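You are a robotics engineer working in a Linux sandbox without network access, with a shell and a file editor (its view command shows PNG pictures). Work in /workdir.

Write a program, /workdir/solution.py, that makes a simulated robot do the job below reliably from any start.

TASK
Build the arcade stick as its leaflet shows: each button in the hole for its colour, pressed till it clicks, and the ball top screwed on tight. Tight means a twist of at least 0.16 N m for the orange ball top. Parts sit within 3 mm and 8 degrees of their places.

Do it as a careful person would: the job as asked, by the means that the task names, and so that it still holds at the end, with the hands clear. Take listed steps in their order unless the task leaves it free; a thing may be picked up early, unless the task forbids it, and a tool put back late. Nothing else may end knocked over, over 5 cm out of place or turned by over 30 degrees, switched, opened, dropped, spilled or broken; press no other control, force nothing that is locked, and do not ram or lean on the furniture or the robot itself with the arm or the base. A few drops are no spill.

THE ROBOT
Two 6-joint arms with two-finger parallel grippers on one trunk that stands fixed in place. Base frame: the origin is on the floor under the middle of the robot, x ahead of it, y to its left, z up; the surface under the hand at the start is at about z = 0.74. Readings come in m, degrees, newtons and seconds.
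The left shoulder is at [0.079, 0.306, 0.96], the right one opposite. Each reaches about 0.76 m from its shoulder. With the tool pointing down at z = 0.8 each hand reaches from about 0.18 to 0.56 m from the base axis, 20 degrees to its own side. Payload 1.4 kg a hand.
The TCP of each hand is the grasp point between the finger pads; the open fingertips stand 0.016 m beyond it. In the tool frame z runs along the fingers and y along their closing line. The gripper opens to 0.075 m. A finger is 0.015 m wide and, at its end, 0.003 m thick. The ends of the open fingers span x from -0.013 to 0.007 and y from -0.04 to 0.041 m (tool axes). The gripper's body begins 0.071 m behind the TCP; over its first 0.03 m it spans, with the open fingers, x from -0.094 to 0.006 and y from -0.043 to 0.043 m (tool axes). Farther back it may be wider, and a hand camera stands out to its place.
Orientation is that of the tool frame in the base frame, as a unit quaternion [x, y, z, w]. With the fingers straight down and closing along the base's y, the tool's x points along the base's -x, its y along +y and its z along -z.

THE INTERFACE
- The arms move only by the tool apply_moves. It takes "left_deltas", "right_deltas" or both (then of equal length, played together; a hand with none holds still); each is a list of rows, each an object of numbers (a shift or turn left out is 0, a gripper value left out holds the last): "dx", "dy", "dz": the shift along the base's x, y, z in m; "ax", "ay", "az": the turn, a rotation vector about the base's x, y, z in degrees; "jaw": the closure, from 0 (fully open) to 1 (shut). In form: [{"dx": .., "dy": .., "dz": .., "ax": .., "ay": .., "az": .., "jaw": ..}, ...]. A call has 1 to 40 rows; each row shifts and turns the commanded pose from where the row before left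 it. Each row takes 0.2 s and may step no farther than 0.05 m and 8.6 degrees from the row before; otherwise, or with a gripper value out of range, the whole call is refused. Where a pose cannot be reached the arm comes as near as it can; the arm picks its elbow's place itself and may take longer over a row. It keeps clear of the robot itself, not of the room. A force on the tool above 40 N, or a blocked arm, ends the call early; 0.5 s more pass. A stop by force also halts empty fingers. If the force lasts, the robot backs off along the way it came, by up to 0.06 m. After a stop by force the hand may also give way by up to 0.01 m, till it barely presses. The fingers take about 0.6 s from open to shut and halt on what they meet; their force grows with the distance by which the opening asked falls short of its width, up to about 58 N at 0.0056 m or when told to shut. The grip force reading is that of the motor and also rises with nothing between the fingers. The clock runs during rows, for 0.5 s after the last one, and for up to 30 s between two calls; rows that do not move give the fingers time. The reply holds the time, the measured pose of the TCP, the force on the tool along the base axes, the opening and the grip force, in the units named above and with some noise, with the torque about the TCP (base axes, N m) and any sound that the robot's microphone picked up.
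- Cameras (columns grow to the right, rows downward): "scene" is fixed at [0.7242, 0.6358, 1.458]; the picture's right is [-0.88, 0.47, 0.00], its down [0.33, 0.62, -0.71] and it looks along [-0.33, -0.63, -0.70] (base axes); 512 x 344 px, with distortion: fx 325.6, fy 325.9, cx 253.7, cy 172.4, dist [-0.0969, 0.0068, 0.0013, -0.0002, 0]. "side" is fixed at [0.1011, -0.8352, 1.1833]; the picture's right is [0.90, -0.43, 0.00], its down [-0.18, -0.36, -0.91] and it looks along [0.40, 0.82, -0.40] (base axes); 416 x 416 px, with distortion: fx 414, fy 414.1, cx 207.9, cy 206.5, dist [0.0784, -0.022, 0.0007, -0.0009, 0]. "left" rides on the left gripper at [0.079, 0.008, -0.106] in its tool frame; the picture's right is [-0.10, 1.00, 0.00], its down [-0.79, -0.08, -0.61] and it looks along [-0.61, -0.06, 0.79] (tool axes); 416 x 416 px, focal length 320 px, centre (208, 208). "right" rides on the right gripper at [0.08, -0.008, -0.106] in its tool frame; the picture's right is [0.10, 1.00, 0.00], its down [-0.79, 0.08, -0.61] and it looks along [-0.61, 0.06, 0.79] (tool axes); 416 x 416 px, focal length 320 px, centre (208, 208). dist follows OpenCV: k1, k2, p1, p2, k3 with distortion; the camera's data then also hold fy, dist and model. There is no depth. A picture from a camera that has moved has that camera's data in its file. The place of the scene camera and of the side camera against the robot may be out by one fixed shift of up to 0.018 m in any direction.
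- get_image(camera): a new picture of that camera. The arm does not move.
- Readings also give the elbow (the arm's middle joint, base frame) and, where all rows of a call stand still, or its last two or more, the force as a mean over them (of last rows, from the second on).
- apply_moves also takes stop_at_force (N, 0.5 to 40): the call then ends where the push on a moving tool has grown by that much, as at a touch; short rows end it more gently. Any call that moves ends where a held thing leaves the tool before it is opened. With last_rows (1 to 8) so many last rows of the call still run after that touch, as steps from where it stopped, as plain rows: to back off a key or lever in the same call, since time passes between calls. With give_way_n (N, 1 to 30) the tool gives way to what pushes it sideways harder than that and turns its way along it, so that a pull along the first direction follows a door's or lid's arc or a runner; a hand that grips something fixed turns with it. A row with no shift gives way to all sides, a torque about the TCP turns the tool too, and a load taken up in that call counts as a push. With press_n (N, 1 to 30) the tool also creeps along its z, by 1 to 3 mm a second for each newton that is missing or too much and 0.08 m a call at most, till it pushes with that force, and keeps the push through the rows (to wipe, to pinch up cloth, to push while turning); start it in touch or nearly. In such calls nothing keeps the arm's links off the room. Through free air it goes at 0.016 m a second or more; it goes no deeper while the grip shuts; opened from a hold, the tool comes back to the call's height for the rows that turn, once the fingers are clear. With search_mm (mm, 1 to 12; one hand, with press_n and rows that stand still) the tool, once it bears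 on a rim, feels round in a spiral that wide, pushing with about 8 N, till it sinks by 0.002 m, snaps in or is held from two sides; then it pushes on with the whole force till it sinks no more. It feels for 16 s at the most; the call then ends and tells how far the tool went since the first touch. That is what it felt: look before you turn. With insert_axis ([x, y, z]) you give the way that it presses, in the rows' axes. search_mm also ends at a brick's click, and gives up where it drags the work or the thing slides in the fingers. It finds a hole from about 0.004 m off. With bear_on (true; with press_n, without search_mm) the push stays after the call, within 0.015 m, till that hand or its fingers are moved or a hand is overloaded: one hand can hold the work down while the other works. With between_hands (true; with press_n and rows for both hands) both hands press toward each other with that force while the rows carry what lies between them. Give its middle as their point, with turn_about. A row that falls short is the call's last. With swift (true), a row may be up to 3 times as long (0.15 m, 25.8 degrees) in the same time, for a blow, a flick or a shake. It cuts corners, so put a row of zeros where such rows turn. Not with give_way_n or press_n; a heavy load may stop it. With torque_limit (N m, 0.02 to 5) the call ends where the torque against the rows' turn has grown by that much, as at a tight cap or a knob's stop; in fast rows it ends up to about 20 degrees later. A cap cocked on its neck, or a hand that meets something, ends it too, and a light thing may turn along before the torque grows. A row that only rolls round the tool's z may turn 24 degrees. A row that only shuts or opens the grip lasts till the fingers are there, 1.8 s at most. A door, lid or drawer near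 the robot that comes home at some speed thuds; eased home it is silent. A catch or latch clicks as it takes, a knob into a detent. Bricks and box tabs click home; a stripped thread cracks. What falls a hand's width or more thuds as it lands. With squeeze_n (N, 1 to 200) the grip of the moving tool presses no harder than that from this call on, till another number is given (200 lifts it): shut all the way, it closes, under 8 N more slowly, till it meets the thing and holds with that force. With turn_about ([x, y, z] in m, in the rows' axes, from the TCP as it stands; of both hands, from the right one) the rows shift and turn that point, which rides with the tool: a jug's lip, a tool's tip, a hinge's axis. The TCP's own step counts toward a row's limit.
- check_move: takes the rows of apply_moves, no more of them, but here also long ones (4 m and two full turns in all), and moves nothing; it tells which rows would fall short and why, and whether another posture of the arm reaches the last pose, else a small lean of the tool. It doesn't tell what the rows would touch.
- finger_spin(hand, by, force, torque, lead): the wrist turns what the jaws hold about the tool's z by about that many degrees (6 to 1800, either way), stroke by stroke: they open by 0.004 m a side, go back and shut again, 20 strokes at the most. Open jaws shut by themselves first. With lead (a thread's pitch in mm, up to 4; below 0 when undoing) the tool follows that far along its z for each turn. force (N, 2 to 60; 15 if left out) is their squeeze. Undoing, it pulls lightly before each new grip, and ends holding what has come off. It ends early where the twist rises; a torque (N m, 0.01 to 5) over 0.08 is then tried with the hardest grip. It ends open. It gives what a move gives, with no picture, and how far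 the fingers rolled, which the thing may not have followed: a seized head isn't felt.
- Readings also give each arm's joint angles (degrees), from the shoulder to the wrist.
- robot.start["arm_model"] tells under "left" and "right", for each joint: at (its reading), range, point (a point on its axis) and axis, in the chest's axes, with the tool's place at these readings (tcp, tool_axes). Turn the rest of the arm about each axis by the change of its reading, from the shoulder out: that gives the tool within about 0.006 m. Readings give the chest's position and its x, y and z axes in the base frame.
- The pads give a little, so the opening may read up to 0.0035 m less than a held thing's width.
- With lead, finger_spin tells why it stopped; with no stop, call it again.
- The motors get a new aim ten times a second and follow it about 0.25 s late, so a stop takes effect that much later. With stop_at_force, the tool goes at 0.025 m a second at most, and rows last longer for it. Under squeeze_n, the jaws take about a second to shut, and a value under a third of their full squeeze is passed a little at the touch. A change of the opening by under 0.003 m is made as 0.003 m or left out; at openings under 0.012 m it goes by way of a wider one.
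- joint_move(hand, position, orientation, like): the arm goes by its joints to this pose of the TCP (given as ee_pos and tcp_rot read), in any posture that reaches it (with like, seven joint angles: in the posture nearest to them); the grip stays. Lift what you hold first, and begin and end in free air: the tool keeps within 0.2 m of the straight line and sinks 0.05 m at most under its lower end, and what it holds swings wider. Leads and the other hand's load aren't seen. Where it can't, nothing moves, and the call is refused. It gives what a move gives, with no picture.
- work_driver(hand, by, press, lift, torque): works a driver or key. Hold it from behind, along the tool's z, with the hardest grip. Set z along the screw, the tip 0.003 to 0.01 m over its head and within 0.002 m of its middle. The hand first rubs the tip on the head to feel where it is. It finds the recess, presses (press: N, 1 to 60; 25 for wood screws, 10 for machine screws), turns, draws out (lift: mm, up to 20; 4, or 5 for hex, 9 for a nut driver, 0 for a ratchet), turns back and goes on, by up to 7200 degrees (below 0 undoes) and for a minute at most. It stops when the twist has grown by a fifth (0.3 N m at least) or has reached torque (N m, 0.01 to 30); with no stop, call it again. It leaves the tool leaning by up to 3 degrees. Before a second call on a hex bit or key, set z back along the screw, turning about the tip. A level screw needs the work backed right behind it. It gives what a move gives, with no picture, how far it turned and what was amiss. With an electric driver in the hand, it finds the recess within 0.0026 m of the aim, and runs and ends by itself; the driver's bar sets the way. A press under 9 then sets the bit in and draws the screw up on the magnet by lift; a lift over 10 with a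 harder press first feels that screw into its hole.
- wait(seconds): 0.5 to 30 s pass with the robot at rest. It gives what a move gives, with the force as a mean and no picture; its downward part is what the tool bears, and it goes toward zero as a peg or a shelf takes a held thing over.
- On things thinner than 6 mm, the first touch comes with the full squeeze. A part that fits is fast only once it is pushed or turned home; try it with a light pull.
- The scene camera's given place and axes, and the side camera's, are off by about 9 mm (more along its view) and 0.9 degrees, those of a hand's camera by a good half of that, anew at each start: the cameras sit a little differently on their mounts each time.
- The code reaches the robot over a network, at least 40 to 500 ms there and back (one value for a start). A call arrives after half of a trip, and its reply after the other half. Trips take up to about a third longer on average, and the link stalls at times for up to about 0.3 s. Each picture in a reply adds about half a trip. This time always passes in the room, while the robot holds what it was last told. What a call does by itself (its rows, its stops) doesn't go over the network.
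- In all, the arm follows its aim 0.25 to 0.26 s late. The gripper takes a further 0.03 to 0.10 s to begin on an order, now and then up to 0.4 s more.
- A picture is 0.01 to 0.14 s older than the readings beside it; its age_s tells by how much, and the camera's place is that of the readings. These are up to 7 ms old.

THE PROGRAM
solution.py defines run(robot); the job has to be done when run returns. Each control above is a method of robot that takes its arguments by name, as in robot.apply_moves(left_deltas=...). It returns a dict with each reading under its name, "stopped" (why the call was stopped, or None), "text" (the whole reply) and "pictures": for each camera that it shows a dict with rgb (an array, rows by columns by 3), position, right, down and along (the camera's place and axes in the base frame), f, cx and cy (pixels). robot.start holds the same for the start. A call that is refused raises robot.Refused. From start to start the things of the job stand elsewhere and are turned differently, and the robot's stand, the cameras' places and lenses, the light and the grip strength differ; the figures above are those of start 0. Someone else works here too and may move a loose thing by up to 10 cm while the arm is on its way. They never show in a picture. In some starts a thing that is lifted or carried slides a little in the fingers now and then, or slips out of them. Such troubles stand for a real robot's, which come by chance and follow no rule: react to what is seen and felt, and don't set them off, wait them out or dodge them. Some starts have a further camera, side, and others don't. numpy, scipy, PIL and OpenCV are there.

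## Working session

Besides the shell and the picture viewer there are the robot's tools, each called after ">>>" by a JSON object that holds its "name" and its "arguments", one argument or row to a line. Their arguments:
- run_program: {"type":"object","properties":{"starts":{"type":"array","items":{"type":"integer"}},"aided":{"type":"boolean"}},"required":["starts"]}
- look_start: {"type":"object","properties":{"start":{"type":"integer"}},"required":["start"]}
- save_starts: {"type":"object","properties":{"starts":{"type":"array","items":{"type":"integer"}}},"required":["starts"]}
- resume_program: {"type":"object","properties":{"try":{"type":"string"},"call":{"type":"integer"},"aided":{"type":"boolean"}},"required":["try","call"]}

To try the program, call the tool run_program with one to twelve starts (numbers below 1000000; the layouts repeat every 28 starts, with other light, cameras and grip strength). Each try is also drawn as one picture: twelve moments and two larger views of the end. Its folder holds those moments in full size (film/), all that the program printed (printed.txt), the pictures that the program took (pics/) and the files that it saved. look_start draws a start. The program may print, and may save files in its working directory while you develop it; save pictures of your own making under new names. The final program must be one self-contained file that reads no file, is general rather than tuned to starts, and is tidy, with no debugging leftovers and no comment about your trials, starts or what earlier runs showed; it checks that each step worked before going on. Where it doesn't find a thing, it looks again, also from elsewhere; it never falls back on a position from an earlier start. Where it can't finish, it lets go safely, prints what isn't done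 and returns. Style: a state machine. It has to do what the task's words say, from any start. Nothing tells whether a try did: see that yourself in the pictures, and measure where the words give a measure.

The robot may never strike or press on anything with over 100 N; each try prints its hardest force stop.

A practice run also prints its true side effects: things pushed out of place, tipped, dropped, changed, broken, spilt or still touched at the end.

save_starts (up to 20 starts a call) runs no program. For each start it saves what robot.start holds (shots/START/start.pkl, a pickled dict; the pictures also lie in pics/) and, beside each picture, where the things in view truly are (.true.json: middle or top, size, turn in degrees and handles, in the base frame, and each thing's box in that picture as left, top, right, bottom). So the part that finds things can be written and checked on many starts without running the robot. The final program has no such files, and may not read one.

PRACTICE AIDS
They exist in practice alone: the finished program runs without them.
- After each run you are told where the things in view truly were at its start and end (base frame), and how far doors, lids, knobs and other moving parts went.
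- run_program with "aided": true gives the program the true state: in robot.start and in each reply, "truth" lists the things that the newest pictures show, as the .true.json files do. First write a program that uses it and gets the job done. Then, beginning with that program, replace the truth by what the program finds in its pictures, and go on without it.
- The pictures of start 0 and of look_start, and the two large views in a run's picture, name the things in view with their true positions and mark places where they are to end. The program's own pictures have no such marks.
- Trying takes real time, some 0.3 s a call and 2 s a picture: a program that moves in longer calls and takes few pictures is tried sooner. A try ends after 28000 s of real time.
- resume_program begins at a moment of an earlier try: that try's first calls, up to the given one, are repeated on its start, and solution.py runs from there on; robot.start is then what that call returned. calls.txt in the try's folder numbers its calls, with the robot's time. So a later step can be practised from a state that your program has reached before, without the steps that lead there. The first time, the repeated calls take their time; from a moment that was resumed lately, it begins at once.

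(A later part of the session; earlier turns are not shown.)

```bash
cd /workdir && cat src/m2_see.py src/m2b_parts.py
```

```text
# ---------------------------------------------------------------------------------------------
# Pictures, and fitting models to them

def camera_pose(picture):
    axes = np.transpose([picture['right'], picture['down'], picture['along']])
    return rigid(Rotation.from_matrix(axes).as_matrix(), picture['position'])


class View:
    """A picture with the pose of its camera; from a hand camera, also with the arm's state."""

    def __init__(self, picture, arm=None):
        self.rgb = np.asarray(picture['rgb'], np.float32)
        self.grey = self.rgb.mean(2)
        self.size = np.array(self.grey.shape[::-1])
        self.focal = np.array([picture['f'], picture.get('fy', picture['f'])])
        self.centre = np.array([picture['cx'], picture['cy']]) - 0.5
        self.distortion = np.array(picture.get('dist', np.zeros(5)), float)
        self.pose, self.arm = camera_pose(picture), arm
        self.hidden, self.field = np.zeros(self.grey.shape, np.uint8), None
        if arm:
            self.q = arm.chain.inverse(self.pose @ invert(arm.given_mount))
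            self.opening = arm.opening
            self.relocate()

    def relocate(self):
        """Takes the camera's pose from the arm's error model, and masks the hand."""
        self.pose = self.arm.camera(self.q)
        self.hidden[:] = 0
        self.hide(carry(self.tool, piece) for piece in hand_pieces(self.opening))

    @property
    def tool(self):
        return self.pose @ invert(self.arm.mount())

    @property
    def eye(self):
        return self.pose[:3, 3]

    def project(self, points):
        """Pixels of points; those behind the camera land far outside the picture."""
        local = (points - self.eye) @ self.pose[:3, :3]
        flat = local[..., :2] / np.maximum(local[..., 2:], 0.2 * length(local)[..., None])
        if self.distortion.any():
            k1, k2, p1, p2, k3 = self.distortion
            x, y = flat[..., 0], flat[..., 1]
            r = np.minimum(x * x + y * y, 1.5)
            gain = 1 + r * (k1 + r * (k2 + r * k3))
            flat = np.stack([x * gain + 2 * p1 * x * y + p2 * (r + 2 * x * x),
                             y * gain + 2 * p2 * x * y + p1 * (r + 2 * y * y)], -1)
        return flat * self.focal + self.centre

    def rays(self, pixels):
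        matrix = np.array([[self.focal[0], 0, self.centre[0]], [0, self.focal[1], self.centre[1]],
                           [0, 0, 1]])
        flat = cv2.undistortPoints(np.reshape(pixels, (-1, 1, 2)).astype(float), matrix,
                                   self.distortion)[:, 0]
        return unit(np.c_[flat, np.ones(len(flat))] @ self.pose[:3, :3].T)

    def on_level(self, pixels, height):
        rays = self.rays(pixels)
        return self.eye + rays * (height - self.eye[2]) / np.minimum(rays[:, 2:], -1e-3)

    def hide(self, pieces):
        """Masks the outlines of convex pieces."""
        for piece in pieces:
            hull = cv2.convexHull(np.rint(self.project(piece) * 8).astype(np.int32))
            cv2.fillConvexPoly(self.hidden, hull, 1, shift=3)

    def frames(self, pixels, margin):
        return ((pixels >= margin) & (pixels <= self.size - 1 - margin)).all(-1)

    def shows(self, pixels, margin):
        """Whether pixels lie in the picture and clear of what is masked."""
        mask = cv2.dilate(self.hidden, np.ones((2 * margin + 1, 2 * margin + 1), np.uint8))
        u, v = np.moveaxis(np.rint(np.clip(pixels, 0, self.size - 1)).astype(int), -1, 0)
        return self.frames(pixels, margin) & (mask[v, u] == 0)


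def sample(image, pixels, smooth=cv2.INTER_CUBIC):
    """The image at an array (n x m x 2) of pixels."""
    return cv2.remap(image, pixels.astype(np.float32), None, smooth,
                     borderMode=cv2.BORDER_REPLICATE)


def profiles(image, pixels, normals, offsets):
    """The image across edges, at offsets along their normals, averaged a little along the edges."""
    across = pixels[:, None] + offsets[..., None] * normals[:, None]
    along = (normals[:, ::-1] * [1, -1])[:, None]
    return sum(sample(image, across + k * along) for k in (-1, 0, 1)) / 3


def peaks(score, offsets):
    """For each row of scores, the index of its peak and the offset there, between the steps."""
    index = np.clip(score.argmax(1), 1, len(offsets) - 2)
    before, at, after = (score[np.arange(len(index)), index + k] for k in (-1, 0, 1))
    fraction = np.clip(0.5 * (before - after) / np.minimum(before - 2 * at + after, -1e-9), -1, 1)
    return index, offsets[index] + fraction * (offsets[1] - offsets[0])


def normals_of(view, points, tangents):
    """Pixels of points on lines, and the lines' normals in the picture."""
    pixels = view.project(points)
    along = unit(view.project(points + 1e-4 * tangents) - pixels)
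    return pixels, along[:, ::-1] * [1, -1]


@dataclass
class Edges:
    """Model points, the pixels where their edges were found, and how many were looked for."""
    points: np.ndarray
    pixels: np.ndarray
    normals: np.ndarray
    sought: int


@dataclass
class Fit(Guess):
    seen: np.ndarray       # the pose as it looks, with the picture's bias
    matched: int
    sought: int
    surprise: float        # how many standard deviations the pose lies from the guess
    score: float = 0.0

    @property
    def share(self):
        return self.matched / max(self.sought, 1)


def fit_model(views, guess, find_edges, reaches, start=None, bias=np.zeros((6, 0))):
    """Fits a model's pose to pictures.

    find_edges(view, pose, reach) looks for the model's edges within so many pixels; it begins
    at start, if that is given. The columns of bias are steps by which the model may seem off.
    """
    pose, doubt = guess.pose if start is None else start, np.c_[guess.doubt, bias]
    count, scales = doubt.shape[1], np.r_[[1 / MM] * 3, [0.5 / DEG] * 3]
    x = np.linalg.lstsq(np.vstack([doubt * scales[:, None], 0.1 * np.eye(count)]),
                        np.r_[step_between(guess.pose, pose) * scales, np.zeros(count)], None)[0]
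    for reach in reaches:
        found = [(view, find_edges(view, pose, reach)) for view in views]
        for scale in (reach / 2, reach / 4, max(reach / 8, 0.35)):
            trials = displaced(guess.pose, (x + 1e-3 * np.eye(count + 1, count, -1)) @ doubt.T)
            misses = np.concatenate([((view.project(carry(trials, edges.points)) - edges.pixels)
                                      * edges.normals).sum(-1) for view, edges in found], 1)
            miss, slope = misses[0], (misses[1:] - misses[0]) / 1e-3
            weighted = slope / (1 + (miss / scale) ** 2) / max(scale, 0.6) ** 2
            information = weighted @ slope.T + np.eye(count)
            x = x - np.linalg.solve(information, weighted @ miss + x)
        pose = displaced(guess.pose, doubt @ x)
    own = guess.doubt.shape[1]
    return Fit(displaced(guess.pose, guess.doubt @ x[:own]),
               guess.doubt @ np.linalg.cholesky(np.linalg.inv(information)[:own, :own]), pose,
               int((abs(miss) < 0.8).sum()), sum(edges.sought for _, edges in found), length(x))


# -- the fingers

def finger_points(points, opening):
    """Points of a finger (mm; y from its pad outward) for both fingers, in the tool's frame."""
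    points = np.array(points, float) * MM + [0, opening / 2, 0]
    return [points, points * [1, -1, 1]]


def hand_pieces(opening):
    """Convex pieces that cover the hand as its camera sees it."""
    tip = [(6, 0, 15.5), (-6, 0, 15.5), (6, 3, 15), (-6, 3, 15), (-10.6, 0, 10), (6, 8.6, -16),
           (6, 0, -16), (-30.3, 0, -20)]
    root = [(6, 8.6, -16), (6, 0, -16), (-30.3, 0, -20), (6, 14.5, -28), (6, 24, -50),
            (6, 32, -72), (6, -2, -72), (-65, 0, -72)]
    body = box_corners((-94, -60, -100), (6, 60, -62)) * MM
    return finger_points(tip, opening) + finger_points(root, opening) + [body]


FINGER_EDGES = [((-30.3, 0, -20), (-10.6, 0, 10), 14), ((-3, 0, 15), (4, 0, 15), 3),
                ((6, 3.8, 8), (6, 8.6, -16), 14), ((5.85, 14.5, -28), (6.3, 23.2, -50), 8)]


def find_finger_edges(view, pose, reach):
    """The outline of the dark fingers against what is brighter."""
    local = np.vstack([np.linspace(a, b, n) for a, b, n in FINGER_EDGES])
    tangents = np.vstack([np.tile(unit(np.subtract(b, a)), (n, 1)) for a, b, n in FINGER_EDGES])
    points = np.vstack(finger_points(local, view.opening))
    tangents = np.vstack([tangents, tangents * [-1, 1, -1]])
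    pixels, normals = normals_of(view, carry(pose, points), tangents @ pose[:3, :3].T)
    offsets = np.arange(-reach - 1, reach + 1.01, 0.25)
    values = profiles(view.grey, pixels, normals, offsets)
    rise = values[:, 8:] - values[:, :-8]
    _, offset = peaks(rise, offsets[4:-4])
    good = rise.max(1) > 8
    return Edges(points[good], (pixels + offset[:, None] * normals)[good], normals[good], len(good))


# -- the case

def case_lines():
    """Points along the light lines printed on the case, with their tangents and widths."""
    rows = []
    for (x, y), radius in RINGS:
        angle = np.linspace(0, 2 * np.pi, int(radius / (0.6 * MM)), endpoint=False)
        c, s, zero = np.cos(angle), np.sin(angle), 0 * angle
        rows.append(np.c_[x + radius * c, y + radius * s, zero, -s, c, zero, zero + 1.2 * MM])
    for first, last, y, width in STRIPES:
        rows.append([(x, y, 0, 1, 0, 0, width) for x in np.arange(first + 5 * MM, last - 4 * MM, 9 * MM)])
    rows = np.vstack(rows)
    return rows[:, :3], rows[:, 3:6], rows[:, 6]


CASE_LINES = case_lines()


def find_case_lines(view, pose, reach):
    points, tangents, widths = CASE_LINES
    places, tangents = carry(pose, points), tangents @ pose[:3, :3].T
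    pixels, normals = normals_of(view, places, tangents)
    sideways = view.project(places + np.cross(tangents, pose[:3, 2]) * widths[:, None] / 2) - pixels
    half = np.maximum(abs((sideways * normals).sum(1)), 1.0)
    seen = view.shows(pixels, margin=4)
    if not seen.any():
        return Edges(points[seen], pixels[seen], normals[seen], 0)
    points, pixels, normals, half = points[seen], pixels[seen], normals[seen], half[seen, None]
    offsets = np.arange(-reach - 0.5, reach + 0.51, 0.5)
    a, b, c, d = (profiles(view.grey, pixels, normals, offsets + k)
                  for k in (-half - 0.8, -half + 0.8, half - 0.8, half + 0.8))
    contrast = np.minimum(b - a, c - d) / (np.maximum(a, d) + 8)
    best, _ = peaks(np.minimum(contrast, 0.6) + 0.05 * contrast - 0.1 * abs(offsets) / reach, offsets)
    near = abs(offsets - offsets[best, None]) <= 1.5
    index, offset = peaks((b - a + c - d) * near, offsets)
    good = contrast[np.arange(len(index)), index] > 0.1
    return Edges(points[good], (pixels + offset[:, None] * normals)[good], normals[good], len(good))


def ridge_image(view):
    """High where the picture has thin, light lines."""
    light = cv2.GaussianBlur(np.log(view.grey + 8), (0, 0), 0.7)
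    ridges = np.minimum(light - cv2.morphologyEx(light, cv2.MORPH_OPEN, np.ones((7, 7))), 0.5)
    return ridges * (view.hidden == 0)


def lock_on_case(view, guess):
    """Tries poses of the case within the doubt; returns those whose rings best meet light lines."""
    ridges = ridge_image(view)
    ridges = cv2.GaussianBlur(ridges, (0, 0), 2) - cv2.GaussianBlur(ridges, (0, 0), 8)
    slide, pad = 20, 64
    ridges = np.pad(cv2.resize(ridges, None, fx=0.5, fy=0.5, interpolation=cv2.INTER_AREA), pad)
    windows = np.lib.stride_tricks.sliding_window_view(ridges, (2 * slide + 1,) * 2)
    points = CASE_LINES[0][CASE_LINES[2] < 2 * MM][::2]
    draws = np.random.default_rng(0).normal(size=(120, guess.doubt.shape[1])) * 1.3
    results = []
    for pose in displaced(guess.pose, np.vstack([0 * draws[0], draws]) @ guess.doubt.T):
        pixels = view.project(carry(pose, points))
        corner = np.rint(pixels / 2 - 0.25).astype(int) + pad - slide
        keep = ((corner >= 0) & (corner < windows.shape[1::-1])).all(1)
        if keep.sum() < 20:
            continue
        score = windows[corner[keep, 1], corner[keep, 0]].sum(0)
        v, u = np.unravel_index(score.argmax(), score.shape)
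        middle = pixels[keep].mean(0)
        old, new = view.rays([middle, middle + 2 * np.array([u - slide, v - slide])])
        swing = transfer(view.eye, pose[:3, 3])[:, 3:] @ np.cross(old, new)
        results.append((score.max(), displaced(pose, swing)))
    return [pose for _, pose in sorted(results, key=lambda result: -result[0])[:3]]


@dataclass
class Sighting:
    """The camera's pose against the case, with its covariance, at some joint readings."""
    q: np.ndarray
    camera: np.ndarray
    noise: np.ndarray


def fit_case(view, case):
    """The case as a hand's view shows it, where it is expected within the guess; or None."""
    origin = case.pose[:3, 3]
    guess = case.widened(transfer(view.eye, origin) @ view.arm.doubt(view.q))
    middle = view.on_level(view.centre, origin[2])[0]
    blur = np.linalg.norm((transfer(origin, middle) @ guess.doubt)[:3])
    if blur < 3 * MM:
        fits = [fit_model([view], guess, find_case_lines, (6, 4, 3, 2, 2))]
    else:
        fits = [fit_model([view], Guess(start, WIDE_DOUBT), find_case_lines, (6, 5, 4, 3, 2, 2))
                for start in lock_on_case(view, guess)]
    return max(fits, key=lambda fit: fit.matched, default=None)


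WIDE_DOUBT = columns(*[15 * MM] * 3, *[4 * DEG] * 3)


def sight_case(view, case):
    """Measures the camera against the case, which is expected within the guess; or None."""
    fit = fit_case(view, case)
    if fit is not None:
        fit = fit_model([view], Guess(fit.pose, WIDE_DOUBT), find_case_lines, (2, 2, 2))
    if fit is None or fit.matched < 70 or fit.share < 0.65:
        return None
    doubt = np.c_[transfer(fit.pose[:3, 3], view.eye) @ fit.doubt, view.arm.play(view.q)]
    return Sighting(view.q, invert(fit.pose) @ view.pose, doubt @ doubt.T)


def fit_fingers(arm, views):
    """Measures the camera's pose on the tool from the outline of the fingers."""
    for view in views:
        view.pose = arm.given_mount
    doubt = transfer(arm.given_mount[:3, 3], np.zeros(3)) * ERROR_SPREAD[MOUNT] * 2
    guesses = [fit_model(views, Guess(shift(*start), doubt), find_finger_edges, (20, 14, 8, 5, 3, 2, 2))
               for start in np.vstack([np.zeros(3), np.eye(3), -np.eye(3)]) * 5 * MM]
    fit = max(guesses, key=lambda f: f.matched)
    for view in views:
        view.relocate()
    if fit.share < 0.3:
        return None
    mount = invert(fit.pose) @ arm.given_mount
    doubt = np.c_[fit.doubt * np.sqrt(len(views)), columns(*[0.1 * MM] * 3, 0, 0, 0)]
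    doubt = transfer(np.zeros(3), mount[:3, 3]) @ doubt
    return mount, np.linalg.inv(np.linalg.cholesky(doubt @ doubt.T))


# -- the parts; each has its origin in the middle of its foot, and z up

INNER_WEIGHT = 0.3      # of an edge within a part's outline, which shade may wipe out


class Shape:
    """What the parts' shapes share: how they can be held, and which poses of them look alike."""

    def __init__(self, width, height, grip, holds, pitches, spins, reversible=False):
        """A hold is: where along x, how far beyond the TCP (both mm) and how unwelcome it is."""
        self.width, self.height, self.middle = width, height, grip * UP
        self.grasps = np.array([tool_pose([along * MM, 0, grip], 0, pitch) @ shift(z=-beyond * MM)
                                for along, beyond, _ in holds for pitch in pitches * DEG])
        self.grasp_costs = np.repeat([cost for _, _, cost in holds], len(pitches))
        self.likes = turn('z', np.linspace(0, 2 * np.pi, spins, endpoint=False))
        if reversible:
            self.likes = np.vstack([self.likes, shift(z=height) @ turn('y', np.pi) @ self.likes])

    def resting(self, pose, level):
        """The pose, raised or lowered till the part lies on that level."""
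        return shift(z=level - carry(pose, self.hull())[..., 2].min(-1)) @ pose


class Turned(Shape):
    """A part that is round about its z, given by its outline (radius, height; mm) from the foot up."""

    def __init__(self, outline, grip, bore=0.0, smooth=()):
        self.outline, self.bore = np.array(outline, float) * MM, bore * MM
        self.radius, height = self.outline.max(0)
        super().__init__(2 * self.radius, height, grip * MM, [(0, 9, 0), (0, 12, 2), (0, 14.5, 5)],
                         np.arange(-180, 180, 5), spins=24, reversible=bore > 0)
        rims = [circle(r, z, max(int(r * 2.4 / MM), 24))
                for r, z in [*self.outline, (self.bore, 0), (self.bore, height)] if r > MM]
        sharp = np.concatenate([np.full(len(rim), k not in smooth) for k, rim in enumerate(rims)])
        self.rims = np.vstack(rims), unit(np.cross(UP, np.vstack(rims))), sharp

    def solids(self, pose):
        return [drum(pose, max(r0, r1), z0, z1)
                for (r0, z0), (r1, z1) in zip(self.outline, self.outline[1:]) if z1 - z0 > MM / 2]

    def hull(self):
        return np.vstack([circle(r, z, 16) for r, z in self.outline])

    def blocks(self, points, directions):
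        """Whether the part lies in the way from each point along its direction."""
        way = points[:, None] + directions[:, None] * np.geomspace(0.7, 45, 30)[:, None] * MM
        radius, heights = length(way[..., :2]), self.outline[:, 1]
        outer = np.interp(way[..., 2], heights + 1e-9 * np.arange(len(heights)), self.outline[:, 0],
                          left=0, right=0)
        return ((radius < outer - 0.05 * MM) & (radius > self.bore + 0.05 * MM)).any(1)

    def edges(self, eye):
        """Points, tangents and weights of the edges seen from a place in the part's frame."""
        points, tangents, sharp = self.rims
        for (r0, z0), (r1, z1) in zip(self.outline, self.outline[1:]):
            if r0 == r1 and z1 - z0 > 3 * MM and length(eye[:2]) > 1.5 * r0:
                heights = np.linspace(z0 + MM, z1 - MM, int((z1 - z0) / (2 * MM)))
                angles = bearing(eye) + np.array([-1, 1]) * np.arccos(r0 / length(eye[:2]))
                sides = np.array([(r0 * np.cos(a), r0 * np.sin(a), z) for a in angles for z in heights])
                points, tangents = np.vstack([points, sides]), np.vstack([tangents, 0 * sides + UP])
                sharp = np.r_[sharp, np.ones(len(sides), bool)]
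        toward = unit(eye - points)
        inner = self.blocks(points, -toward)
        seen = ~self.blocks(points, toward) & (sharp | ~inner)
        return points[seen], tangents[seen], np.where(inner, INNER_WEIGHT, 1)[seen]


class Ball(Turned):
    """A ball with a flat round its threaded hole."""

    def __init__(self, radius, middle):
        angles = np.r_[np.arcsin(-middle / radius), np.arange(-45, 91, 15) * DEG]
        super().__init__(np.c_[radius * np.cos(angles), middle + radius * np.sin(angles)], middle)

    def edges(self, eye):
        toward = eye - self.middle
        sine = self.radius / length(toward)
        frame = Rotation.align_vectors([toward], [UP])[0].as_matrix()
        limb = circle(self.radius * np.sqrt(1 - sine ** 2), self.radius * sine, 60)
        return limb @ frame.T + self.middle, unit(np.cross(UP, limb)) @ frame.T, np.ones(60)


class Bar(Shape):
    """A block that is held across its y, given by its sizes and the rounding of its top (mm)."""

    def __init__(self, sizes, rounding):
        self.half, self.rounding = np.array(sizes) * MM / 2, rounding * MM
        super().__init__(*2 * self.half[1:], 1.25 * self.half[2],
                         [(along, 10, (along / 30) ** 2) for along in range(-60, 61, 20)],
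                         np.arange(-30, 31, 5), spins=2)

    def solids(self, pose):
        return [Solid(pose @ shift(z=self.half[2]), tuple(self.half))]

    def hull(self):
        return self.solids(np.eye(4))[0].corners()

    def edges(self, eye):
        """Only the outline: the rounded edges within it do not show."""
        points, tangents, eye = [], [], eye - self.half[2] * UP
        for axis, across in enumerate(([1, 2], [0, 2], [0, 1])):
            count = int(np.clip(self.half[axis] / (1.5 * MM), 4, 40))
            for signs in itertools.product((-1, 1), repeat=2):
                rounding = self.rounding * (axis == 2 or signs[1] > 0)
                middle = (self.half[across] - rounding) * signs
                toward = (eye[across] - middle) @ [1, 1j]
                angles = np.angle(toward) + np.array([-1, 1]) * np.arccos(rounding / abs(toward))
                normals = np.c_[np.cos(angles), np.sin(angles)]
                for normal in normals[(normals * signs > 0).all(1)]:
                    line = np.zeros((count, 3))
                    line[:, across] = middle + rounding * normal
                    line[:, axis] = np.linspace(-1, 1, count) * (self.half[axis] - self.rounding)
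                    points.append(line + self.half[2] * UP)
                    tangents.append(np.tile(np.eye(3)[axis], (count, 1)))
        points = np.vstack(points)
        return points, np.vstack(tangents), np.ones(len(points))


def button_shape(body, flange, cap):
    return Turned([(body, 0), (body, 21), (flange, 21), (flange, 23.8), (cap, 25.6), (cap, 29.9),
                   (cap / 2, 32.2), (0, 33)], grip=22.5, smooth=(1, 6))


BIG_BUTTON = button_shape(14.25, 17.05, 12.55)
SMALL_BUTTON = button_shape(11.5, 13.9, 9.5)
COVER = Turned([(7.05, 0), (7.05, 31.2)], grip=23, bore=4.8)
WASHER = Turned([(21.1, 0), (21.1, 2.5)], grip=1.25, bore=7.8)
BALL = Ball(17.5, 15.5)
REST = Bar((220, 40, 17), 5)


def edge_field(view):
    """For each pixel, the direction (as a doubled angle) and the clearness of its colour edge."""
    if view.field is None:
        smooth = cv2.GaussianBlur(view.rgb, (0, 0), 0.8)
        across, down = (cv2.Sobel(smooth, cv2.CV_32F, *order) / 8 for order in ((1, 0), (0, 1)))
        power = (across ** 2 + down ** 2).sum(2)
        floor = 4 * np.median(power) + (0.025 * smooth.mean(2)) ** 2
        field = np.dstack([(across ** 2 - down ** 2).sum(2), 2 * (across * down).sum(2)])
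        view.field = field / (power + floor)[..., None]
    return view.field


def seen_edges(view, shape, pose):
    """The part's edges that the view shows: points on the part, pixels, normals and weights."""
    points, tangents, weights = shape.edges(carry(invert(pose), view.eye[None])[0])
    places = carry(pose, points)
    pixels, normals = normals_of(view, places, tangents @ pose[:3, :3].T)
    seen = view.shows(pixels, 2)
    if view.arm:
        local = carry(invert(view.tool), places)
        seen |= ((abs(local[:, 1]) < view.opening / 2 + 2 * MM) & view.frames(pixels, 2)
                 & (pixels[:, 1] < 0.8 * view.size[1]))
    return points[seen], pixels[seen], normals[seen], weights[seen]


def doubled(normals):
    return np.c_[normals[:, 0] ** 2 - normals[:, 1] ** 2, 2 * normals[:, 0] * normals[:, 1]]


def edge_score(view, shape, pose):
    """How well (up to 1) the picture bears out the part's edges."""
    _, pixels, normals, weights = seen_edges(view, shape, pose)
    if len(pixels) < 8:
        return 0.0
    field = sample(edge_field(view), pixels[None], cv2.INTER_LINEAR)[0]
    return float((field * doubled(normals)).sum(1) @ weights / (weights.sum() + 3))


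def lock_on_part(view, shape, guess, draws, keep=3):
    """Tries poses of a part within the guess; returns those whose edges best meet the picture's."""
    origin, doubt = guess.pose[:3, 3], guess.doubt
    along = unit(origin - view.eye)
    across = doubt[:3] - np.outer(along, along @ doubt[:3])
    spread = np.linalg.norm(across, 2) * view.focal[0] / length(origin - view.eye)
    slide = int(np.clip(3 * spread, 2, 45))
    field = np.pad(edge_field(view), [(slide, slide)] * 2 + [(0, 0)])
    windows = np.lib.stride_tricks.sliding_window_view(field, (2 * slide + 1,) * 2, (0, 1))
    offsets = np.arange(-slide, slide + 1)
    far = 0.008 * (offsets[:, None] ** 2 + offsets ** 2) / max(spread, 1) ** 2
    steps = np.random.default_rng(0).normal(size=(draws, doubt.shape[1])) * 1.2
    steps[0] = 0
    results = []
    for step, pose in zip(steps, displaced(guess.pose, steps @ doubt.T)):
        pose[:3, 3] = origin + along * ((pose[:3, 3] - origin) @ along)
        points, tangents, weights = shape.edges(carry(invert(pose), view.eye[None])[0])
        pixels, normals = normals_of(view, carry(pose, points), tangents @ pose[:3, :3].T)
        inside = view.frames(pixels, 0)
        if inside.sum() < 8:
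            continue
        u, v = np.rint(pixels[inside]).astype(int).T
        pattern = doubled(normals[inside]) * weights[inside, None] / (weights[inside].sum() + 3)
        score = np.einsum('nkij,nk->ij', windows[v, u], pattern.astype(np.float32))
        score = score - far - 0.002 * (step ** 2).sum()
        row, column = np.unravel_index(score.argmax(), score.shape)
        middle = pixels[inside].mean(0)
        old, new = view.rays([middle, middle + [column - slide, row - slide]])
        reach = length(carry(pose, points[inside]) - view.eye).mean()
        results.append((score.max(), shift(*(new - old) * reach) @ pose))
    return [pose for _, pose in sorted(results, key=lambda result: -result[0])[:keep]]


def edge_finder(shape):
    def find_edges(view, pose, reach):
        points, pixels, normals, _ = seen_edges(view, shape, pose)
        if not len(points):
            return Edges(points, pixels, normals, 0)
        offsets = np.arange(-reach - 1.5, reach + 1.51, 0.5)
        values = profiles(view.rgb, pixels, normals, offsets)
        steps = length(values[:, 4:] - values[:, :-4])
        offsets = offsets[2:-2]
        summit = (steps >= np.roll(steps, 1, 1)) & (steps >= np.roll(steps, -1, 1))
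        summit[:, [0, -1]] = False
        best = (steps * summit * np.exp(-0.7 * (offsets / reach) ** 2)).argmax(1)
        _, offset = peaks(steps * (abs(offsets - offsets[best, None]) < 0.6), offsets)
        found = pixels + offset[:, None] * normals
        field = sample(edge_field(view), found[None], cv2.INTER_LINEAR)[0]
        good = summit.any(1) & ((field * doubled(normals)).sum(1) > 0.25)
        return Edges(points[good], found[good], normals[good], len(good))
    return find_edges


def fit_part(view, shape, guess, draws=30):
    """The pose of a part that is expected within the guess, with its edge score.

    A part's distance is told by its size, which blur and glare make look a little off.
    """
    bias = np.r_[(guess.pose[:3, 3] - view.eye) * 0.2 * MM / max(shape.width, shape.height), 0, 0, 0]
    fits = [fit_model([view], guess, edge_finder(shape), (2.5, 2, 1.5, 1.5), start, bias[:, None])
            for start in lock_on_part(view, shape, guess, draws) or [guess.pose]]
    for fit in fits:
        fit.score = edge_score(view, shape, fit.seen)
    return max(fits, key=lambda fit: fit.score - 0.004 * fit.surprise ** 2)
```

```bash
cd /workdir && cat src/m2c_search.py src/m3_plan.py src/m4_bench.py src/m5_hand.py src/m6_builder.py
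```

```text
# ---------------------------------------------------------------------------------------------
# Searching the table

CELL = 5 * MM
MAP_CORNER = np.array([-0.2, -1.06])
MAP_POINTS = MAP_CORNER + CELL * np.moveaxis(np.mgrid[:230, :425], 0, -1)


def from_above(view, image, height):
    """An image of the view laid out on the map at some height, and which cells the view shows."""
    points = np.dstack([MAP_POINTS, np.full(MAP_POINTS.shape[:2], height)])
    pixels = view.project(points)
    shown = view.shows(pixels, 3) & (unit(view.eye - points)[..., 2] > np.sin(17 * DEG))
    return sample(image, pixels, cv2.INTER_LINEAR), shown


def case_patterns(yaw):
    """What the case looks like on the map: its outline, its holes and its stripes.

    Each pattern is a pair of regions, of which the first is the warmer or the lighter one.
    """
    local = CELL * np.moveaxis(np.mgrid[-42:43, -42:43], 0, -1) @ turn('z', yaw)[:2, :2]
    edge = (abs(local) - CASE_HALF).max(-1)
    holes = np.min([length(local - middle) - radius for middle, radius in RINGS[:-1]], 0)
    stripes = np.max(abs(local - [55 * MM, 86 * MM]) - [80 * MM, 7 * MM], -1)
    inside = (edge < -6 * MM) & (stripes > 6 * MM)
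    return [((edge > 4 * MM) & (edge < 24 * MM), inside & (edge > -26 * MM)),
            (inside & (holes > -2 * MM) & (holes < 16 * MM), holes < -6 * MM),
            (stripes < 0, inside & (stripes < 24 * MM))]


def case_matches(view):
    """For each yaw, the pose at which the view looks most like the case, after its score (up to 3)."""
    colour, shown = from_above(view, np.log(view.rgb + 6), TABLE + CASE_HEIGHT)
    if shown.sum() < 1500:
        return []
    rows, columns_ = np.nonzero(shown)
    window = np.s_[rows.min():rows.max() + 1, columns_.min():columns_.max() + 1]
    colour, shown = colour[window], np.float32(shown[window])
    warmth, light = (np.dstack([shown, shown * image, shown * image ** 2])
                     for image in (colour[..., 0] - colour[..., 2], colour.mean(2)))
    matches = []
    for yaw in np.arange(0, 360, 7.5) * DEG:
        score = 0
        for image, regions in zip((warmth, light, warmth), case_patterns(yaw)):
            count, first, second = np.moveaxis(
                [cv2.filter2D(image, -1, np.float32(region / region.sum()),
                              borderType=cv2.BORDER_CONSTANT) for region in regions], -1, 0)
            mean = first / (count + 1e-3)
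            spread = np.maximum(second / (count + 1e-3) - mean ** 2, 0).sum(0)
            step = mean[0] - mean[1]
            score = score + count.min(0) * step / np.sqrt(step ** 2 + 2 * spread + 0.01)
        cell = np.unravel_index(score.argmax(), score.shape)
        matches.append((score[cell], shift(*MAP_POINTS[window][cell], TABLE + CASE_HEIGHT) @ turn('z', yaw)))
    return matches


def case_candidates(views):
    """Poses at which the views seem to show the case, the likeliest first."""
    matches, poses = [], []
    for view in views:
        matches = sorted(matches + case_matches(view), key=lambda match: -match[0])
        if matches and matches[0][0] > 2.2:
            break
    for _, pose in matches:
        if all(length(step_between(pose, other) / np.repeat([0.04, 20 * DEG], 3)) > 1 for other in poses):
            poses.append(pose)
    return poses


# ---------------------------------------------------------------------------------------------
# Keeping clear of things

def finger_surface():
    """Points on a finger (mm), each with the room that it needs."""
    points = []
    for z in (16, 10, 3, -5, -14, -24, -36, -50, -64):
        far = np.interp(z, (-70, -20, 10, 16), (-64, -30.3, -11, -7))
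        thick = np.interp(z, (-50, -28, -16, 8, 16), (23, 14.5, 8.6, 3.8, 3))
        room = np.interp(z, (-50, 3), (5, 0))
        for t in np.linspace(0, 1, int((6.5 - far) / (7 + room * 2)) + 2):
            x = 6.5 + t * (far - 6.5)
            points.append((x, thick + t * (min(thick, 6) - thick), z, room))
            if t in (0, 1):
                points.append((x, 0, z, room))
    return np.array(points)


FINGER_SURFACE = finger_surface()
FINGER_ROOM = 12 * MM      # by which the fingers open wider than a part
BODY_BALLS = np.array([(x, y, -94, 33) for x in (-72, -44, -16) for y in (-28, 28)]
                      + [(-44, 0, -135, 55), (15, 0, -128, 24), (50, 0, -122, 24)]) * MM


def hand_balls(arm, opening):
    """Balls (x, y, z, radius) in the tool's frame that cover the hand and its camera."""
    fingers = [np.c_[points, FINGER_SURFACE[:, 3] * MM]
               for points in finger_points(FINGER_SURFACE[:, :3], opening)]
    return np.vstack(fingers + [BODY_BALLS, np.r_[arm.mount()[:3, 3], 15 * MM]])


def link_balls(arm, q):
    """Balls along the forearm and the wrist, for a stack of joint readings."""
    elbow, forearm, wrist = np.moveaxis(arm.chain.joint_places(q), -2, 0)
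    places = np.stack([elbow + t * (forearm - elbow) for t in np.linspace(0, 1, 5)] + [wrist], -2)
    return places, np.full(6, 55 * MM)


def clearance(arm, q, balls, solids, limit=20 * MM):
    """For each of a stack of joint readings, the least room between arm and things, up to limit."""
    links, link_radii = link_balls(arm, q)
    points = np.concatenate([carry(arm.true_pose(q), balls[:, :3]), links], 1)
    radii = np.r_[balls[:, 3], link_radii]
    room = np.minimum((points[..., 2] - radii).min(1) - TABLE, limit)
    low, high = (points - radii[:, None]).min(1), (points + radii[:, None]).max(1)
    for solid in solids:
        corners = solid.corners()
        near = ((low < corners.max(0) + limit) & (high > corners.min(0) - limit)).all(1) & (room > -5 * MM)
        if near.any():
            room[near] = np.minimum(room[near], (solid.distance(points[near]) - radii).min(1))
    return room


def between(arm, first, last, spacing):
    """Joint readings from first (left out) to last, no farther apart than spacing at the hand."""
    travel = abs(last - first) @ [0.6, 0.6, 0.4, 0.25, 0.2, 0.12]
    return np.linspace(first, last, int(travel / spacing) + 2)[1:]


def find_path(arm, start, goal, balls, solids):
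    """Joint readings that lead clear of all things from start to goal; or None."""
    ends = clearance(arm, np.array([start, goal]), balls, solids)
    needed = ends.min() - 1.5 * MM

    def free(first, last):
        steps = between(arm, first, last, 12 * MM)
        way = np.minimum(np.arange(1, len(steps) + 1), np.arange(len(steps))[::-1]) * 2 * MM
        return (clearance(arm, steps, balls, solids) >= np.minimum(needed + way, 18 * MM)).all()

    def ways_out(q):
        pose = arm.true_pose(q)
        inward = unit((arm.chain.base - pose[:3, 3]) * [1, 1, 0])
        steps = [(up * UP + back * inward) * MM
                 for up, back in ((40, 0), (40, 40), (80, 20), (80, 80), (0, 60), (130, 130))]
        options = arm.joints_for(np.array([shift(*step) @ pose for step in steps]))
        return [q] + [option for option in options[arm.slack(options) > DEG] if free(q, option)]

    if free(start, goal):
        corners = [start, goal]
    else:
        pairs = sorted(itertools.product(enumerate(ways_out(start)), enumerate(ways_out(goal))),
                       key=lambda pair: pair[0][0] + pair[1][0])
        routes = [[a, b] for (_, a), (_, b) in pairs]
        for (_, a), (_, b) in pairs:
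            heading = -(a[0] + b[0]) / 2
            high = arm.chain.base + [0.3 * np.cos(heading), 0.3 * np.sin(heading), 1.0]
            routes.append([a, arm.joints_for(tool_pose(high, heading, 10 * DEG)), b])
        route = next((r for r in routes if all(map(free, r, r[1:]))), None)
        if route is None:
            return None
        corners = [start] + route + [goal]
    return np.vstack([between(arm, a, b, 45 * MM) for a, b in zip(corners, corners[1:])
                      if a is not b])


def vantages(arm, balls, solids, target, nearest, count):
    """Tool poses, unlike each other, from which the camera sees the target from close by."""
    rng, n = np.random.default_rng(0), 4000
    headings = bearing(target - arm.chain.base) + rng.uniform(-80, 80, n) * DEG
    tools = (tool_pose(np.zeros(3), headings, rng.uniform(-35, 40, n) * DEG)
             @ turn('x', rng.uniform(-15, 15, n) * DEG))
    cameras, distances = tools @ arm.mount(), nearest + rng.uniform(0, 0.6, n) ** 2
    aims = unit(cameras[:, :3, 2] - 0.3 * cameras[:, :3, 1])
    tools[:, :3, 3] = (target + rng.normal(size=(n, 3)) * [1, 1, 0] * distances[:, None] / 10
                       - aims * distances[:, None] - cameras[:, :3, 3])
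    q = arm.joints_for(tools)
    good = np.flatnonzero((arm.slack(q) > 4 * DEG) & (aims[:, 2] < -0.4))
    good = good[np.argsort(distances[good])][:800]
    good = good[clearance(arm, q[good], balls, solids, 40 * MM) > 35 * MM][:300]
    if not len(good):
        return []
    q = q[good] * [3, 2, 2, 1, 1.5, 0.7]
    chosen = [length(q - q.mean(0)).argmin()]
    while len(chosen) < min(count, len(q)):
        chosen.append(length(q[:, None] - q[chosen]).min(1).argmax())
    return list(tools[good[chosen]])


# ---------------------------------------------------------------------------------------------
# Choosing how to move a part

HOVER = 50 * MM
TRANSFER_COST = 5.0


def way_up(tool):
    """The direction in which the hand comes to a loose part and leaves with it."""
    return unit(UP - tool[..., :3, 2])


def holding_costs(arm, shape, pose, solids, straight=False):
    """For each grasp, what speaks against holding a part so at this pose, and the tool's pose.

    The hand has to come from above: straight down, or else along way_up.
    """
    tools = (pose @ shape.likes)[:, None] @ shape.grasps
    costs = np.full(tools.shape[:2], np.inf)
    index = np.array(np.nonzero(tools[..., 2, 2] < -np.cos(63 * DEG)))
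    chosen = tools[tuple(index)]
    rises = (UP if straight else way_up(chosen)) * np.array([0, 0.4, 1])[:, None, None] * HOVER
    q = arm.joints_for(rigid(np.eye(3), rises) @ chosen)
    slack = arm.slack(q).min(0)
    index, chosen, q, slack = (np.compress(slack > DEG, values, axis) for values, axis in
                               ((index, 1), (chosen, 0), (q, 1), (slack, 0)))
    if len(chosen):
        balls = hand_balls(arm, shape.width + FINGER_ROOM)
        room = clearance(arm, q.reshape(-1, 6), balls, solids, 12 * MM).reshape(3, -1).min(0)
        lean = np.pi - tilt_of(chosen)
        costs[tuple(index)] = (
            3 * np.maximum(1 - slack / (8 * DEG), 0) ** 2 + 8 * (1 - room / (12 * MM)) ** 2
            + (lean / (40 * DEG)) ** 2 + ((q[0, :, 4] - np.pi / 2) / (45 * DEG)) ** 2
            + (q[0, :, 5] / (100 * DEG)) ** 2 + np.where(room < -0.5 * MM, np.inf, 0))
    best = costs.argmin(0), np.arange(len(shape.grasps))
    return costs[best], tools[best]


@dataclass
class Transfer:
    """One arm takes a part with the tool at one pose and brings it to another."""
    arm: Arm
    take: np.ndarray
    bring: np.ndarray
    final: bool


def plan_transfer(arms, step, part, seat, spots, solids):
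    """The first transfer on the cheapest way from where the part is to its seat; or None.

    The way may lead over spots: poses at which the part is set down and taken anew.
    """
    shape = step.shape

    def options(pose, straight=False):
        costs, tools = zip(*(holding_costs(arm, shape, pose, solids, straight) for arm in arms))
        return np.concatenate(costs), np.concatenate(tools)

    taking, takes = options(part)
    onward, brings = options(seat, straight=True)
    grasping = np.tile(shape.grasp_costs, len(arms))
    onward = onward + grasping + step.care * ((np.pi - tilt_of(brings)) / (30 * DEG)) ** 2
    final = np.ones(len(onward), bool)
    if (taking + onward).min() > onward.min() + TRANSFER_COST + 2 and len(spots):
        resting, tools = map(np.array, zip(*(options(spot) for spot in spots)))
        for _ in range(3):
            remaining = (resting + onward).min(1)
            by_spot = resting + grasping + TRANSFER_COST + remaining[:, None]
            best = by_spot.argmin(0), np.arange(len(onward))
            better = by_spot[best] < onward
            onward[better], brings[better] = by_spot[best][better], tools[best][better]
            final[better] = False
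    k = (taking + onward).argmin()
    if np.isinf(taking[k] + onward[k]):
        return None
    return Transfer(arms[k // len(shape.grasps)], takes[k], brings[k], final[k])


# ---------------------------------------------------------------------------------------------
# The job, and what is known about the things on the table

@dataclass
class Step:
    """A step of the leaflet. Heights are those of the part's foot above the case's top."""
    name: str
    shape: Shape
    place: np.ndarray
    home: float
    rims: tuple            # the heights at which the part has to slip into or over something
    release: float         # the height at which it is let go
    care: float            # how much a leaning tool is to be avoided

    def seat(self, case, height=None):
        return case @ shift(*self.place, self.home if height is None else height)


def button_step(colour, shape, place):
    return Step(f'{colour} button', shape, place, -21 * MM, (0.0,), -8 * MM, 1.0)


SHAFT_TIP, SHAFT_SHOULDER = 42 * MM, 32 * MM
STEPS = (
    [button_step(*step) for step in zip(('white', 'purple'), [SMALL_BUTTON] * 2, SMALL_HOLES)]
    + [button_step(colour, BIG_BUTTON, place) for colour, place in zip(
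        ('red', 'yellow', 'green', 'blue', 'green', 'blue', 'red', 'yellow'), BIG_HOLES)]
    + [Step('shaft cover', COVER, STICK, 0.0, (SHAFT_TIP, SHAFT_SHOULDER), 12 * MM, 4.0),
       Step('dust washer', WASHER, STICK, 0.0, (COVER.height,), 12 * MM, 4.0),
       Step('ball top', BALL, STICK, SHAFT_SHOULDER, (SHAFT_TIP,), 36 * MM, 4.0),
       Step('palm rest', REST, PEGS.mean(0), 0.0, (6 * MM,), 0.0, 2.0)])


@dataclass(eq=False)
class Part:
    name: str
    shape: Shape
    guess: Guess


ROBOT_BODY = ([block(np.eye(4), (-0.11, -0.43, 0.80), (0.165, 0.43, 0.877)),
               drum(shift(-0.08), 0.05, 0.87, 1.6)]
              + [drum(shift(0.06, y), 0.05, 0.87, 1.0) for y in (-0.3, 0.3)])


class Bench:
    """The case, the parts fitted to it, the loose parts and whatever else is in the way."""

    def __init__(self):
        self.case, self.fitted, self.loose, self.others = None, [], [], []

    def on_case(self):
        """Solids of what stands on the case."""
        solids = [drum(self.case @ shift(*STICK), 4.5 * MM, 0, SHAFT_TIP)]
        solids += [drum(self.case @ shift(*peg), 4 * MM, 0, 8 * MM) for peg in PEGS]
        return solids + [solid for step in self.fitted
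                         for solid in step.shape.solids(step.seat(self.case))]

    def solids(self, without=None):
        solids = [solid for part in self.loose if part is not without
                  for solid in part.shape.solids(part.guess.pose)]
        if self.case is not None:
            solids += [block(self.case, np.r_[-CASE_HALF, -CASE_HEIGHT], np.r_[CASE_HALF, 0])]
            solids += self.on_case()
        return solids + self.others + ROBOT_BODY


# ---------------------------------------------------------------------------------------------
# What a hand can do

class Setback(Exception):
    """Something did not go as planned."""


HARDEST = 200          # N; asks for the gripper's full force
STILL = np.zeros(6)
PROBE = 8 * MM         # how far a part is sent past a rim, to tell whether it follows
FEELING = 1.5          # N; the push with which a part feels its way in


class Hand:
    """An arm at work on the bench. The part that it holds has its guess in the tool's frame."""

    def __init__(self, arm, bench):
        self.arm, self.bench = arm, bench
        self.part = None

    # -- getting about

    def look(self):
        reply = self.arm.link.call('get_image', camera=self.arm.side)
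        return View(reply['pictures'][self.arm.side], self.arm)

    def balls(self, opening=None):
        balls = hand_balls(self.arm, max(self.arm.opening, opening or 0))
        if self.part:
            points = carry(self.part.guess.pose, self.part.shape.hull())
            balls = np.vstack([balls, np.c_[points, np.zeros(len(points))]])
        return balls

    def expect(self, stopped):
        if stopped:
            raise Setback(f'the {self.arm.side} arm {stopped}')

    def travel(self, pose, opening=None):
        arm = self.arm
        arm.get_in_step()
        path = find_path(arm, arm.q, arm.joints_for(pose), self.balls(opening), self.bench.solids())
        if path is None:
            raise Setback(f'the {arm.side} arm finds no free way')
        self.expect(arm.follow(path, opening=opening))
        if length(step_between(arm.command, arm.reading) / np.repeat([25 * MM, 6 * DEG], 3)) > 1:
            arm.in_step = False
            raise Setback(f'the {arm.side} arm falls short')

    def rise(self, direction, height=HOVER):
        """Lifts the tool, as far as the arm reaches."""
        arm = self.arm
        q = arm.joints_for(rigid(np.eye(3), np.linspace(0, height, 6)[:, None] * direction) @ arm.pose)
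        self.expect(arm.follow(q[:max(np.cumprod(arm.slack(q) > 0).sum(), 2)]))

    def station(self, heading, reach, height, pitch):
        """A pose of the tool round the arm's base; the heading counts toward the arm's own side."""
        heading *= np.sign(self.arm.chain.base[1]) * DEG
        place = self.arm.chain.base + [reach * np.cos(heading), reach * np.sin(heading), height]
        return tool_pose(place, heading, pitch * DEG)

    def park(self):
        self.travel(self.station(60, 0.24, 1.0, 0))

    def views_from(self, poses):
        """Looks from those of the poses that the hand can get to."""
        views = []
        for pose in poses:
            try:
                self.travel(pose, None if self.part else FULL_OPENING)
            except Setback:
                continue
            views.append(self.look())
        return views

    def views_of(self, target, nearest, count):
        return self.views_from(vantages(self.arm, self.balls(FULL_OPENING), self.bench.solids(),
                                        target, nearest, count))

    def survey(self, swing):
        """Looks all round from high up; swing (degrees) turns the whole tour."""
        rounds = (0.25, 0.95, -17), (0.24, 1.03, 6), (0.41, 0.97, 12)
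        views = self.views_from(self.station(heading + swing, *pose)
                                for k, pose in enumerate(rounds)
                                for heading in range(100 - 12 * k, -55, -35)[::(-1) ** k])
        self.park()
        return views

    # -- taking and leaving parts

    def watch(self, part, moved):
        """Measures a loose part anew, after the camera has moved by so much."""
        drift = 0.3 * MM + 0.005 * moved
        fit = fit_part(self.look(), part.shape, part.guess.widened(columns(*[drift] * 3, 0, 0, 0)))
        if fit.score < 0.3 or fit.surprise > 5:
            raise Setback(f'the {part.name} is not where it was seen')
        part.guess = fit

    def take(self, part, tool):
        arm, shape = self.arm, part.shape
        grasp, up = invert(part.guess.pose) @ tool, way_up(tool)
        self.travel(shift(*up * HOVER) @ tool, shape.width + FINGER_ROOM)
        blur = transfer(arm.camera(arm.q)[:3, 3], part.guess.pose[:3, 3]) @ arm.doubt(arm.q)
        part.guess = part.guess.widened(blur * [[1], [1], [1], [0], [0], [0]])
        self.watch(part, 0)
        for height in (18 * MM, 0, 0):
            target, before = shift(*up * height) @ part.guess.pose @ grasp, arm.pose
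            miss = length(target[:3, 3] - before[:3, 3])
            if miss > 2 * MM:
                self.expect(arm.descend(target))
                self.watch(part, miss)
        self.expect(arm.grip(0, squeeze_n=HARDEST))
        self.bench.loose.remove(part)
        if not -5 * MM < arm.opening - shape.width < 2 * MM:
            arm.grip(shape.width + FINGER_ROOM)
            self.rise(up)
            raise Setback(f'the fingers have missed the {part.name}')
        inside = part.guess.carried(invert(arm.pose))
        inside.pose[1, 3] -= carry(inside.pose, shape.middle[None])[0, 1]
        inside.doubt[1] = 0
        self.part = Part(part.name, shape, inside)
        self.loosen(0.6 * MM, DEG)
        self.rise(up)

    def loosen(self, slide, tilt):
        """Allows for the held part having slid between the pads and turned about their line."""
        guess = self.part.guess
        pivot = transfer(carry(guess.pose, self.part.shape.middle[None])[0], guess.pose[:3, 3])
        self.part.guess = guess.widened(columns(slide, 0.3 * MM, slide, 0, 0, 0),
                                        pivot @ columns(0, 0, 0, 0.5 * DEG, tilt, 0.5 * DEG))

    def held_in(self, view):
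        """The held part as the view shows it."""
        part = self.part
        if self.arm.opening < part.shape.width - 6 * MM:
            raise Setback(f'the {part.name} has slipped out')
        fit = fit_part(view, part.shape, part.guess.carried(view.tool))
        if fit.score < 0.25 or fit.surprise > 3.5:
            self.loosen(3 * MM, 10 * DEG)
            fit = fit_part(view, part.shape, part.guess.carried(view.tool), draws=120)
            if fit.score < 0.2:
                raise Setback(f'the {part.name} cannot be made out in the fingers')
            part.guess = fit.carried(invert(view.tool))
            self.loosen(0.3 * MM, DEG)
        return fit

    def let_go(self, up):
        self.expect(self.arm.grip(self.part.shape.width + FINGER_ROOM))
        self.part = None
        self.rise(up)

    # -- fitting parts

    def aim(self, step):
        """Looks at the held part and the case. Returns the part's pose in the tool's frame, and
        the case's pose as this arm has to take it here."""
        view = self.look()
        held = self.held_in(view)
        view.hide([carry(held.seen, step.shape.hull())]
                  + [solid.corners() for solid in self.bench.on_case()])
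        case = fit_case(view, Guess(self.bench.case, columns(MM, MM, 0, 0, 0, 0.3 * DEG)))
        if case.sought > 30 and case.share < 0.5:
            raise Setback('the case is not where it was seen')
        return invert(view.tool) @ held.pose, case.pose

    def seating(self, step, inside, case):
        """The tool's pose, as a function of the part's height, with the part above its seat."""
        likes = step.seat(case, 0) @ step.shape.likes
        now = self.arm.pose @ inside
        seat = likes[(likes[:, :3, :3] * now[:3, :3]).sum((1, 2)).argmax()]
        if step.shape is not REST:
            seat = seat @ turn('z', bearing((invert(seat) @ now)[:3, 0]))
        return lambda height: shift(z=height) @ seat @ invert(inside)

    def feel_in(self, tool_at, rim):
        """Lowers the part on to a rim and, if need be, rubs it about on it. True once it is past."""
        arm = self.arm
        rows = np.arange(1, 41)
        for widest in (0, 3, 4.5, 6):
            if widest:
                rosette = widest * MM * np.sin(rows * np.pi / 4) * np.exp(1j * (rows * 0.16 + widest))
                self.expect(arm.bear(shift(rosette.real, rosette.imag) @ tool_at(rim), -FEELING * UP))
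            self.expect(arm.descend(tool_at(rim - PROBE)))
            if arm.pose[2, 3] < tool_at(rim - PROBE / 2)[2, 3]:
                return True
        return False

# ---------------------------------------------------------------------------------------------
# The state machine

ROUGH_SPREAD = np.array([20 * MM, 20 * MM, 0, 0, 0, 4 * DEG])    # of a first guess at the case's pose
ROUGH_DOUBT = columns(*ROUGH_SPREAD)


def levelled(case):
    return shift(*case[:2, 3], TABLE + CASE_HEIGHT) @ turn('z', bearing(case[:3, 0]))


class Builder:
    """Each state is a method that returns the next state."""

    def __init__(self, robot):
        self.link, self.bench = Link(robot), Bench()
        self.hands = [Hand(Arm(self.link, side), self.bench) for side in SIDES]
        self.views, self.surveys = [], 0

    def nearest_hand(self, place):
        return min(self.hands, key=lambda hand: length(place - hand.arm.chain.base))

    def fixed_views(self):
        return [View(self.link.call('get_image', camera=name)['pictures'][name])
                for name in ('scene', 'side') if name in self.link.robot.start['pictures']]

    def look_around(self):
        swing = (0, 12, -10)[self.surveys % 3]
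        self.views = [view for hand in self.hands for view in hand.survey(swing)]
        self.surveys += 1
        return self.find_case

    def find_case(self):
        """Looks closely at each place that seems to be the case, till the printed rings bear it out."""
        for pose in case_candidates(self.fixed_views() + self.views)[:5]:
            self.bench.case, hand = pose, self.nearest_hand(pose[:3, 3])
            for count in (1, 3):
                for view in hand.views_of(pose[:3, 3], 0.3, count):
                    fit = fit_case(view, Guess(pose, ROUGH_DOUBT))
                    if fit and fit.matched > 180 and fit.share > 0.7:
                        self.bench.case = levelled(fit.pose)
                        self.views.append(view)
                        return self.calibrate
            hand.park()
        self.bench.case = None
        raise Setback('the case is not to be seen')

    def calibrate(self):
        """Has each arm look at the case from many postures, and fits its errors to what it sees."""
        first = self.nearest_hand(self.bench.case[:3, 3])
        for hand in sorted(self.hands, key=lambda hand: hand is not first):
            arm, rough = hand.arm, self.bench.case
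            earlier = [view for view in self.views if view.arm is arm]
            close = hand.views_of(rough[:3, 3], 0.2, 7)
            hand.park()
            self.views += close
            if arm.calibrated:
                continue
            spread = ROUGH_SPREAD * (1e-3 if any(h.arm.calibrated for h in self.hands) else 1)
            arm.sightings, arm.finger_fit = [], fit_fingers(arm, close + earlier[::4])
            for view in close + earlier:
                view.relocate()
                doubt = ROUGH_DOUBT / (1 + len(arm.sightings)) ** 2
                sighting = sight_case(view, Guess(self.bench.case, doubt))
                if sighting:
                    arm.sightings.append(sighting)
                    self.bench.case = arm.calibrate(rough, spread)
            if not arm.calibrated:
                raise Setback(f'the {arm.side} arm cannot be calibrated')
        for view in self.views:
            view.relocate()
        return self.find_parts
```

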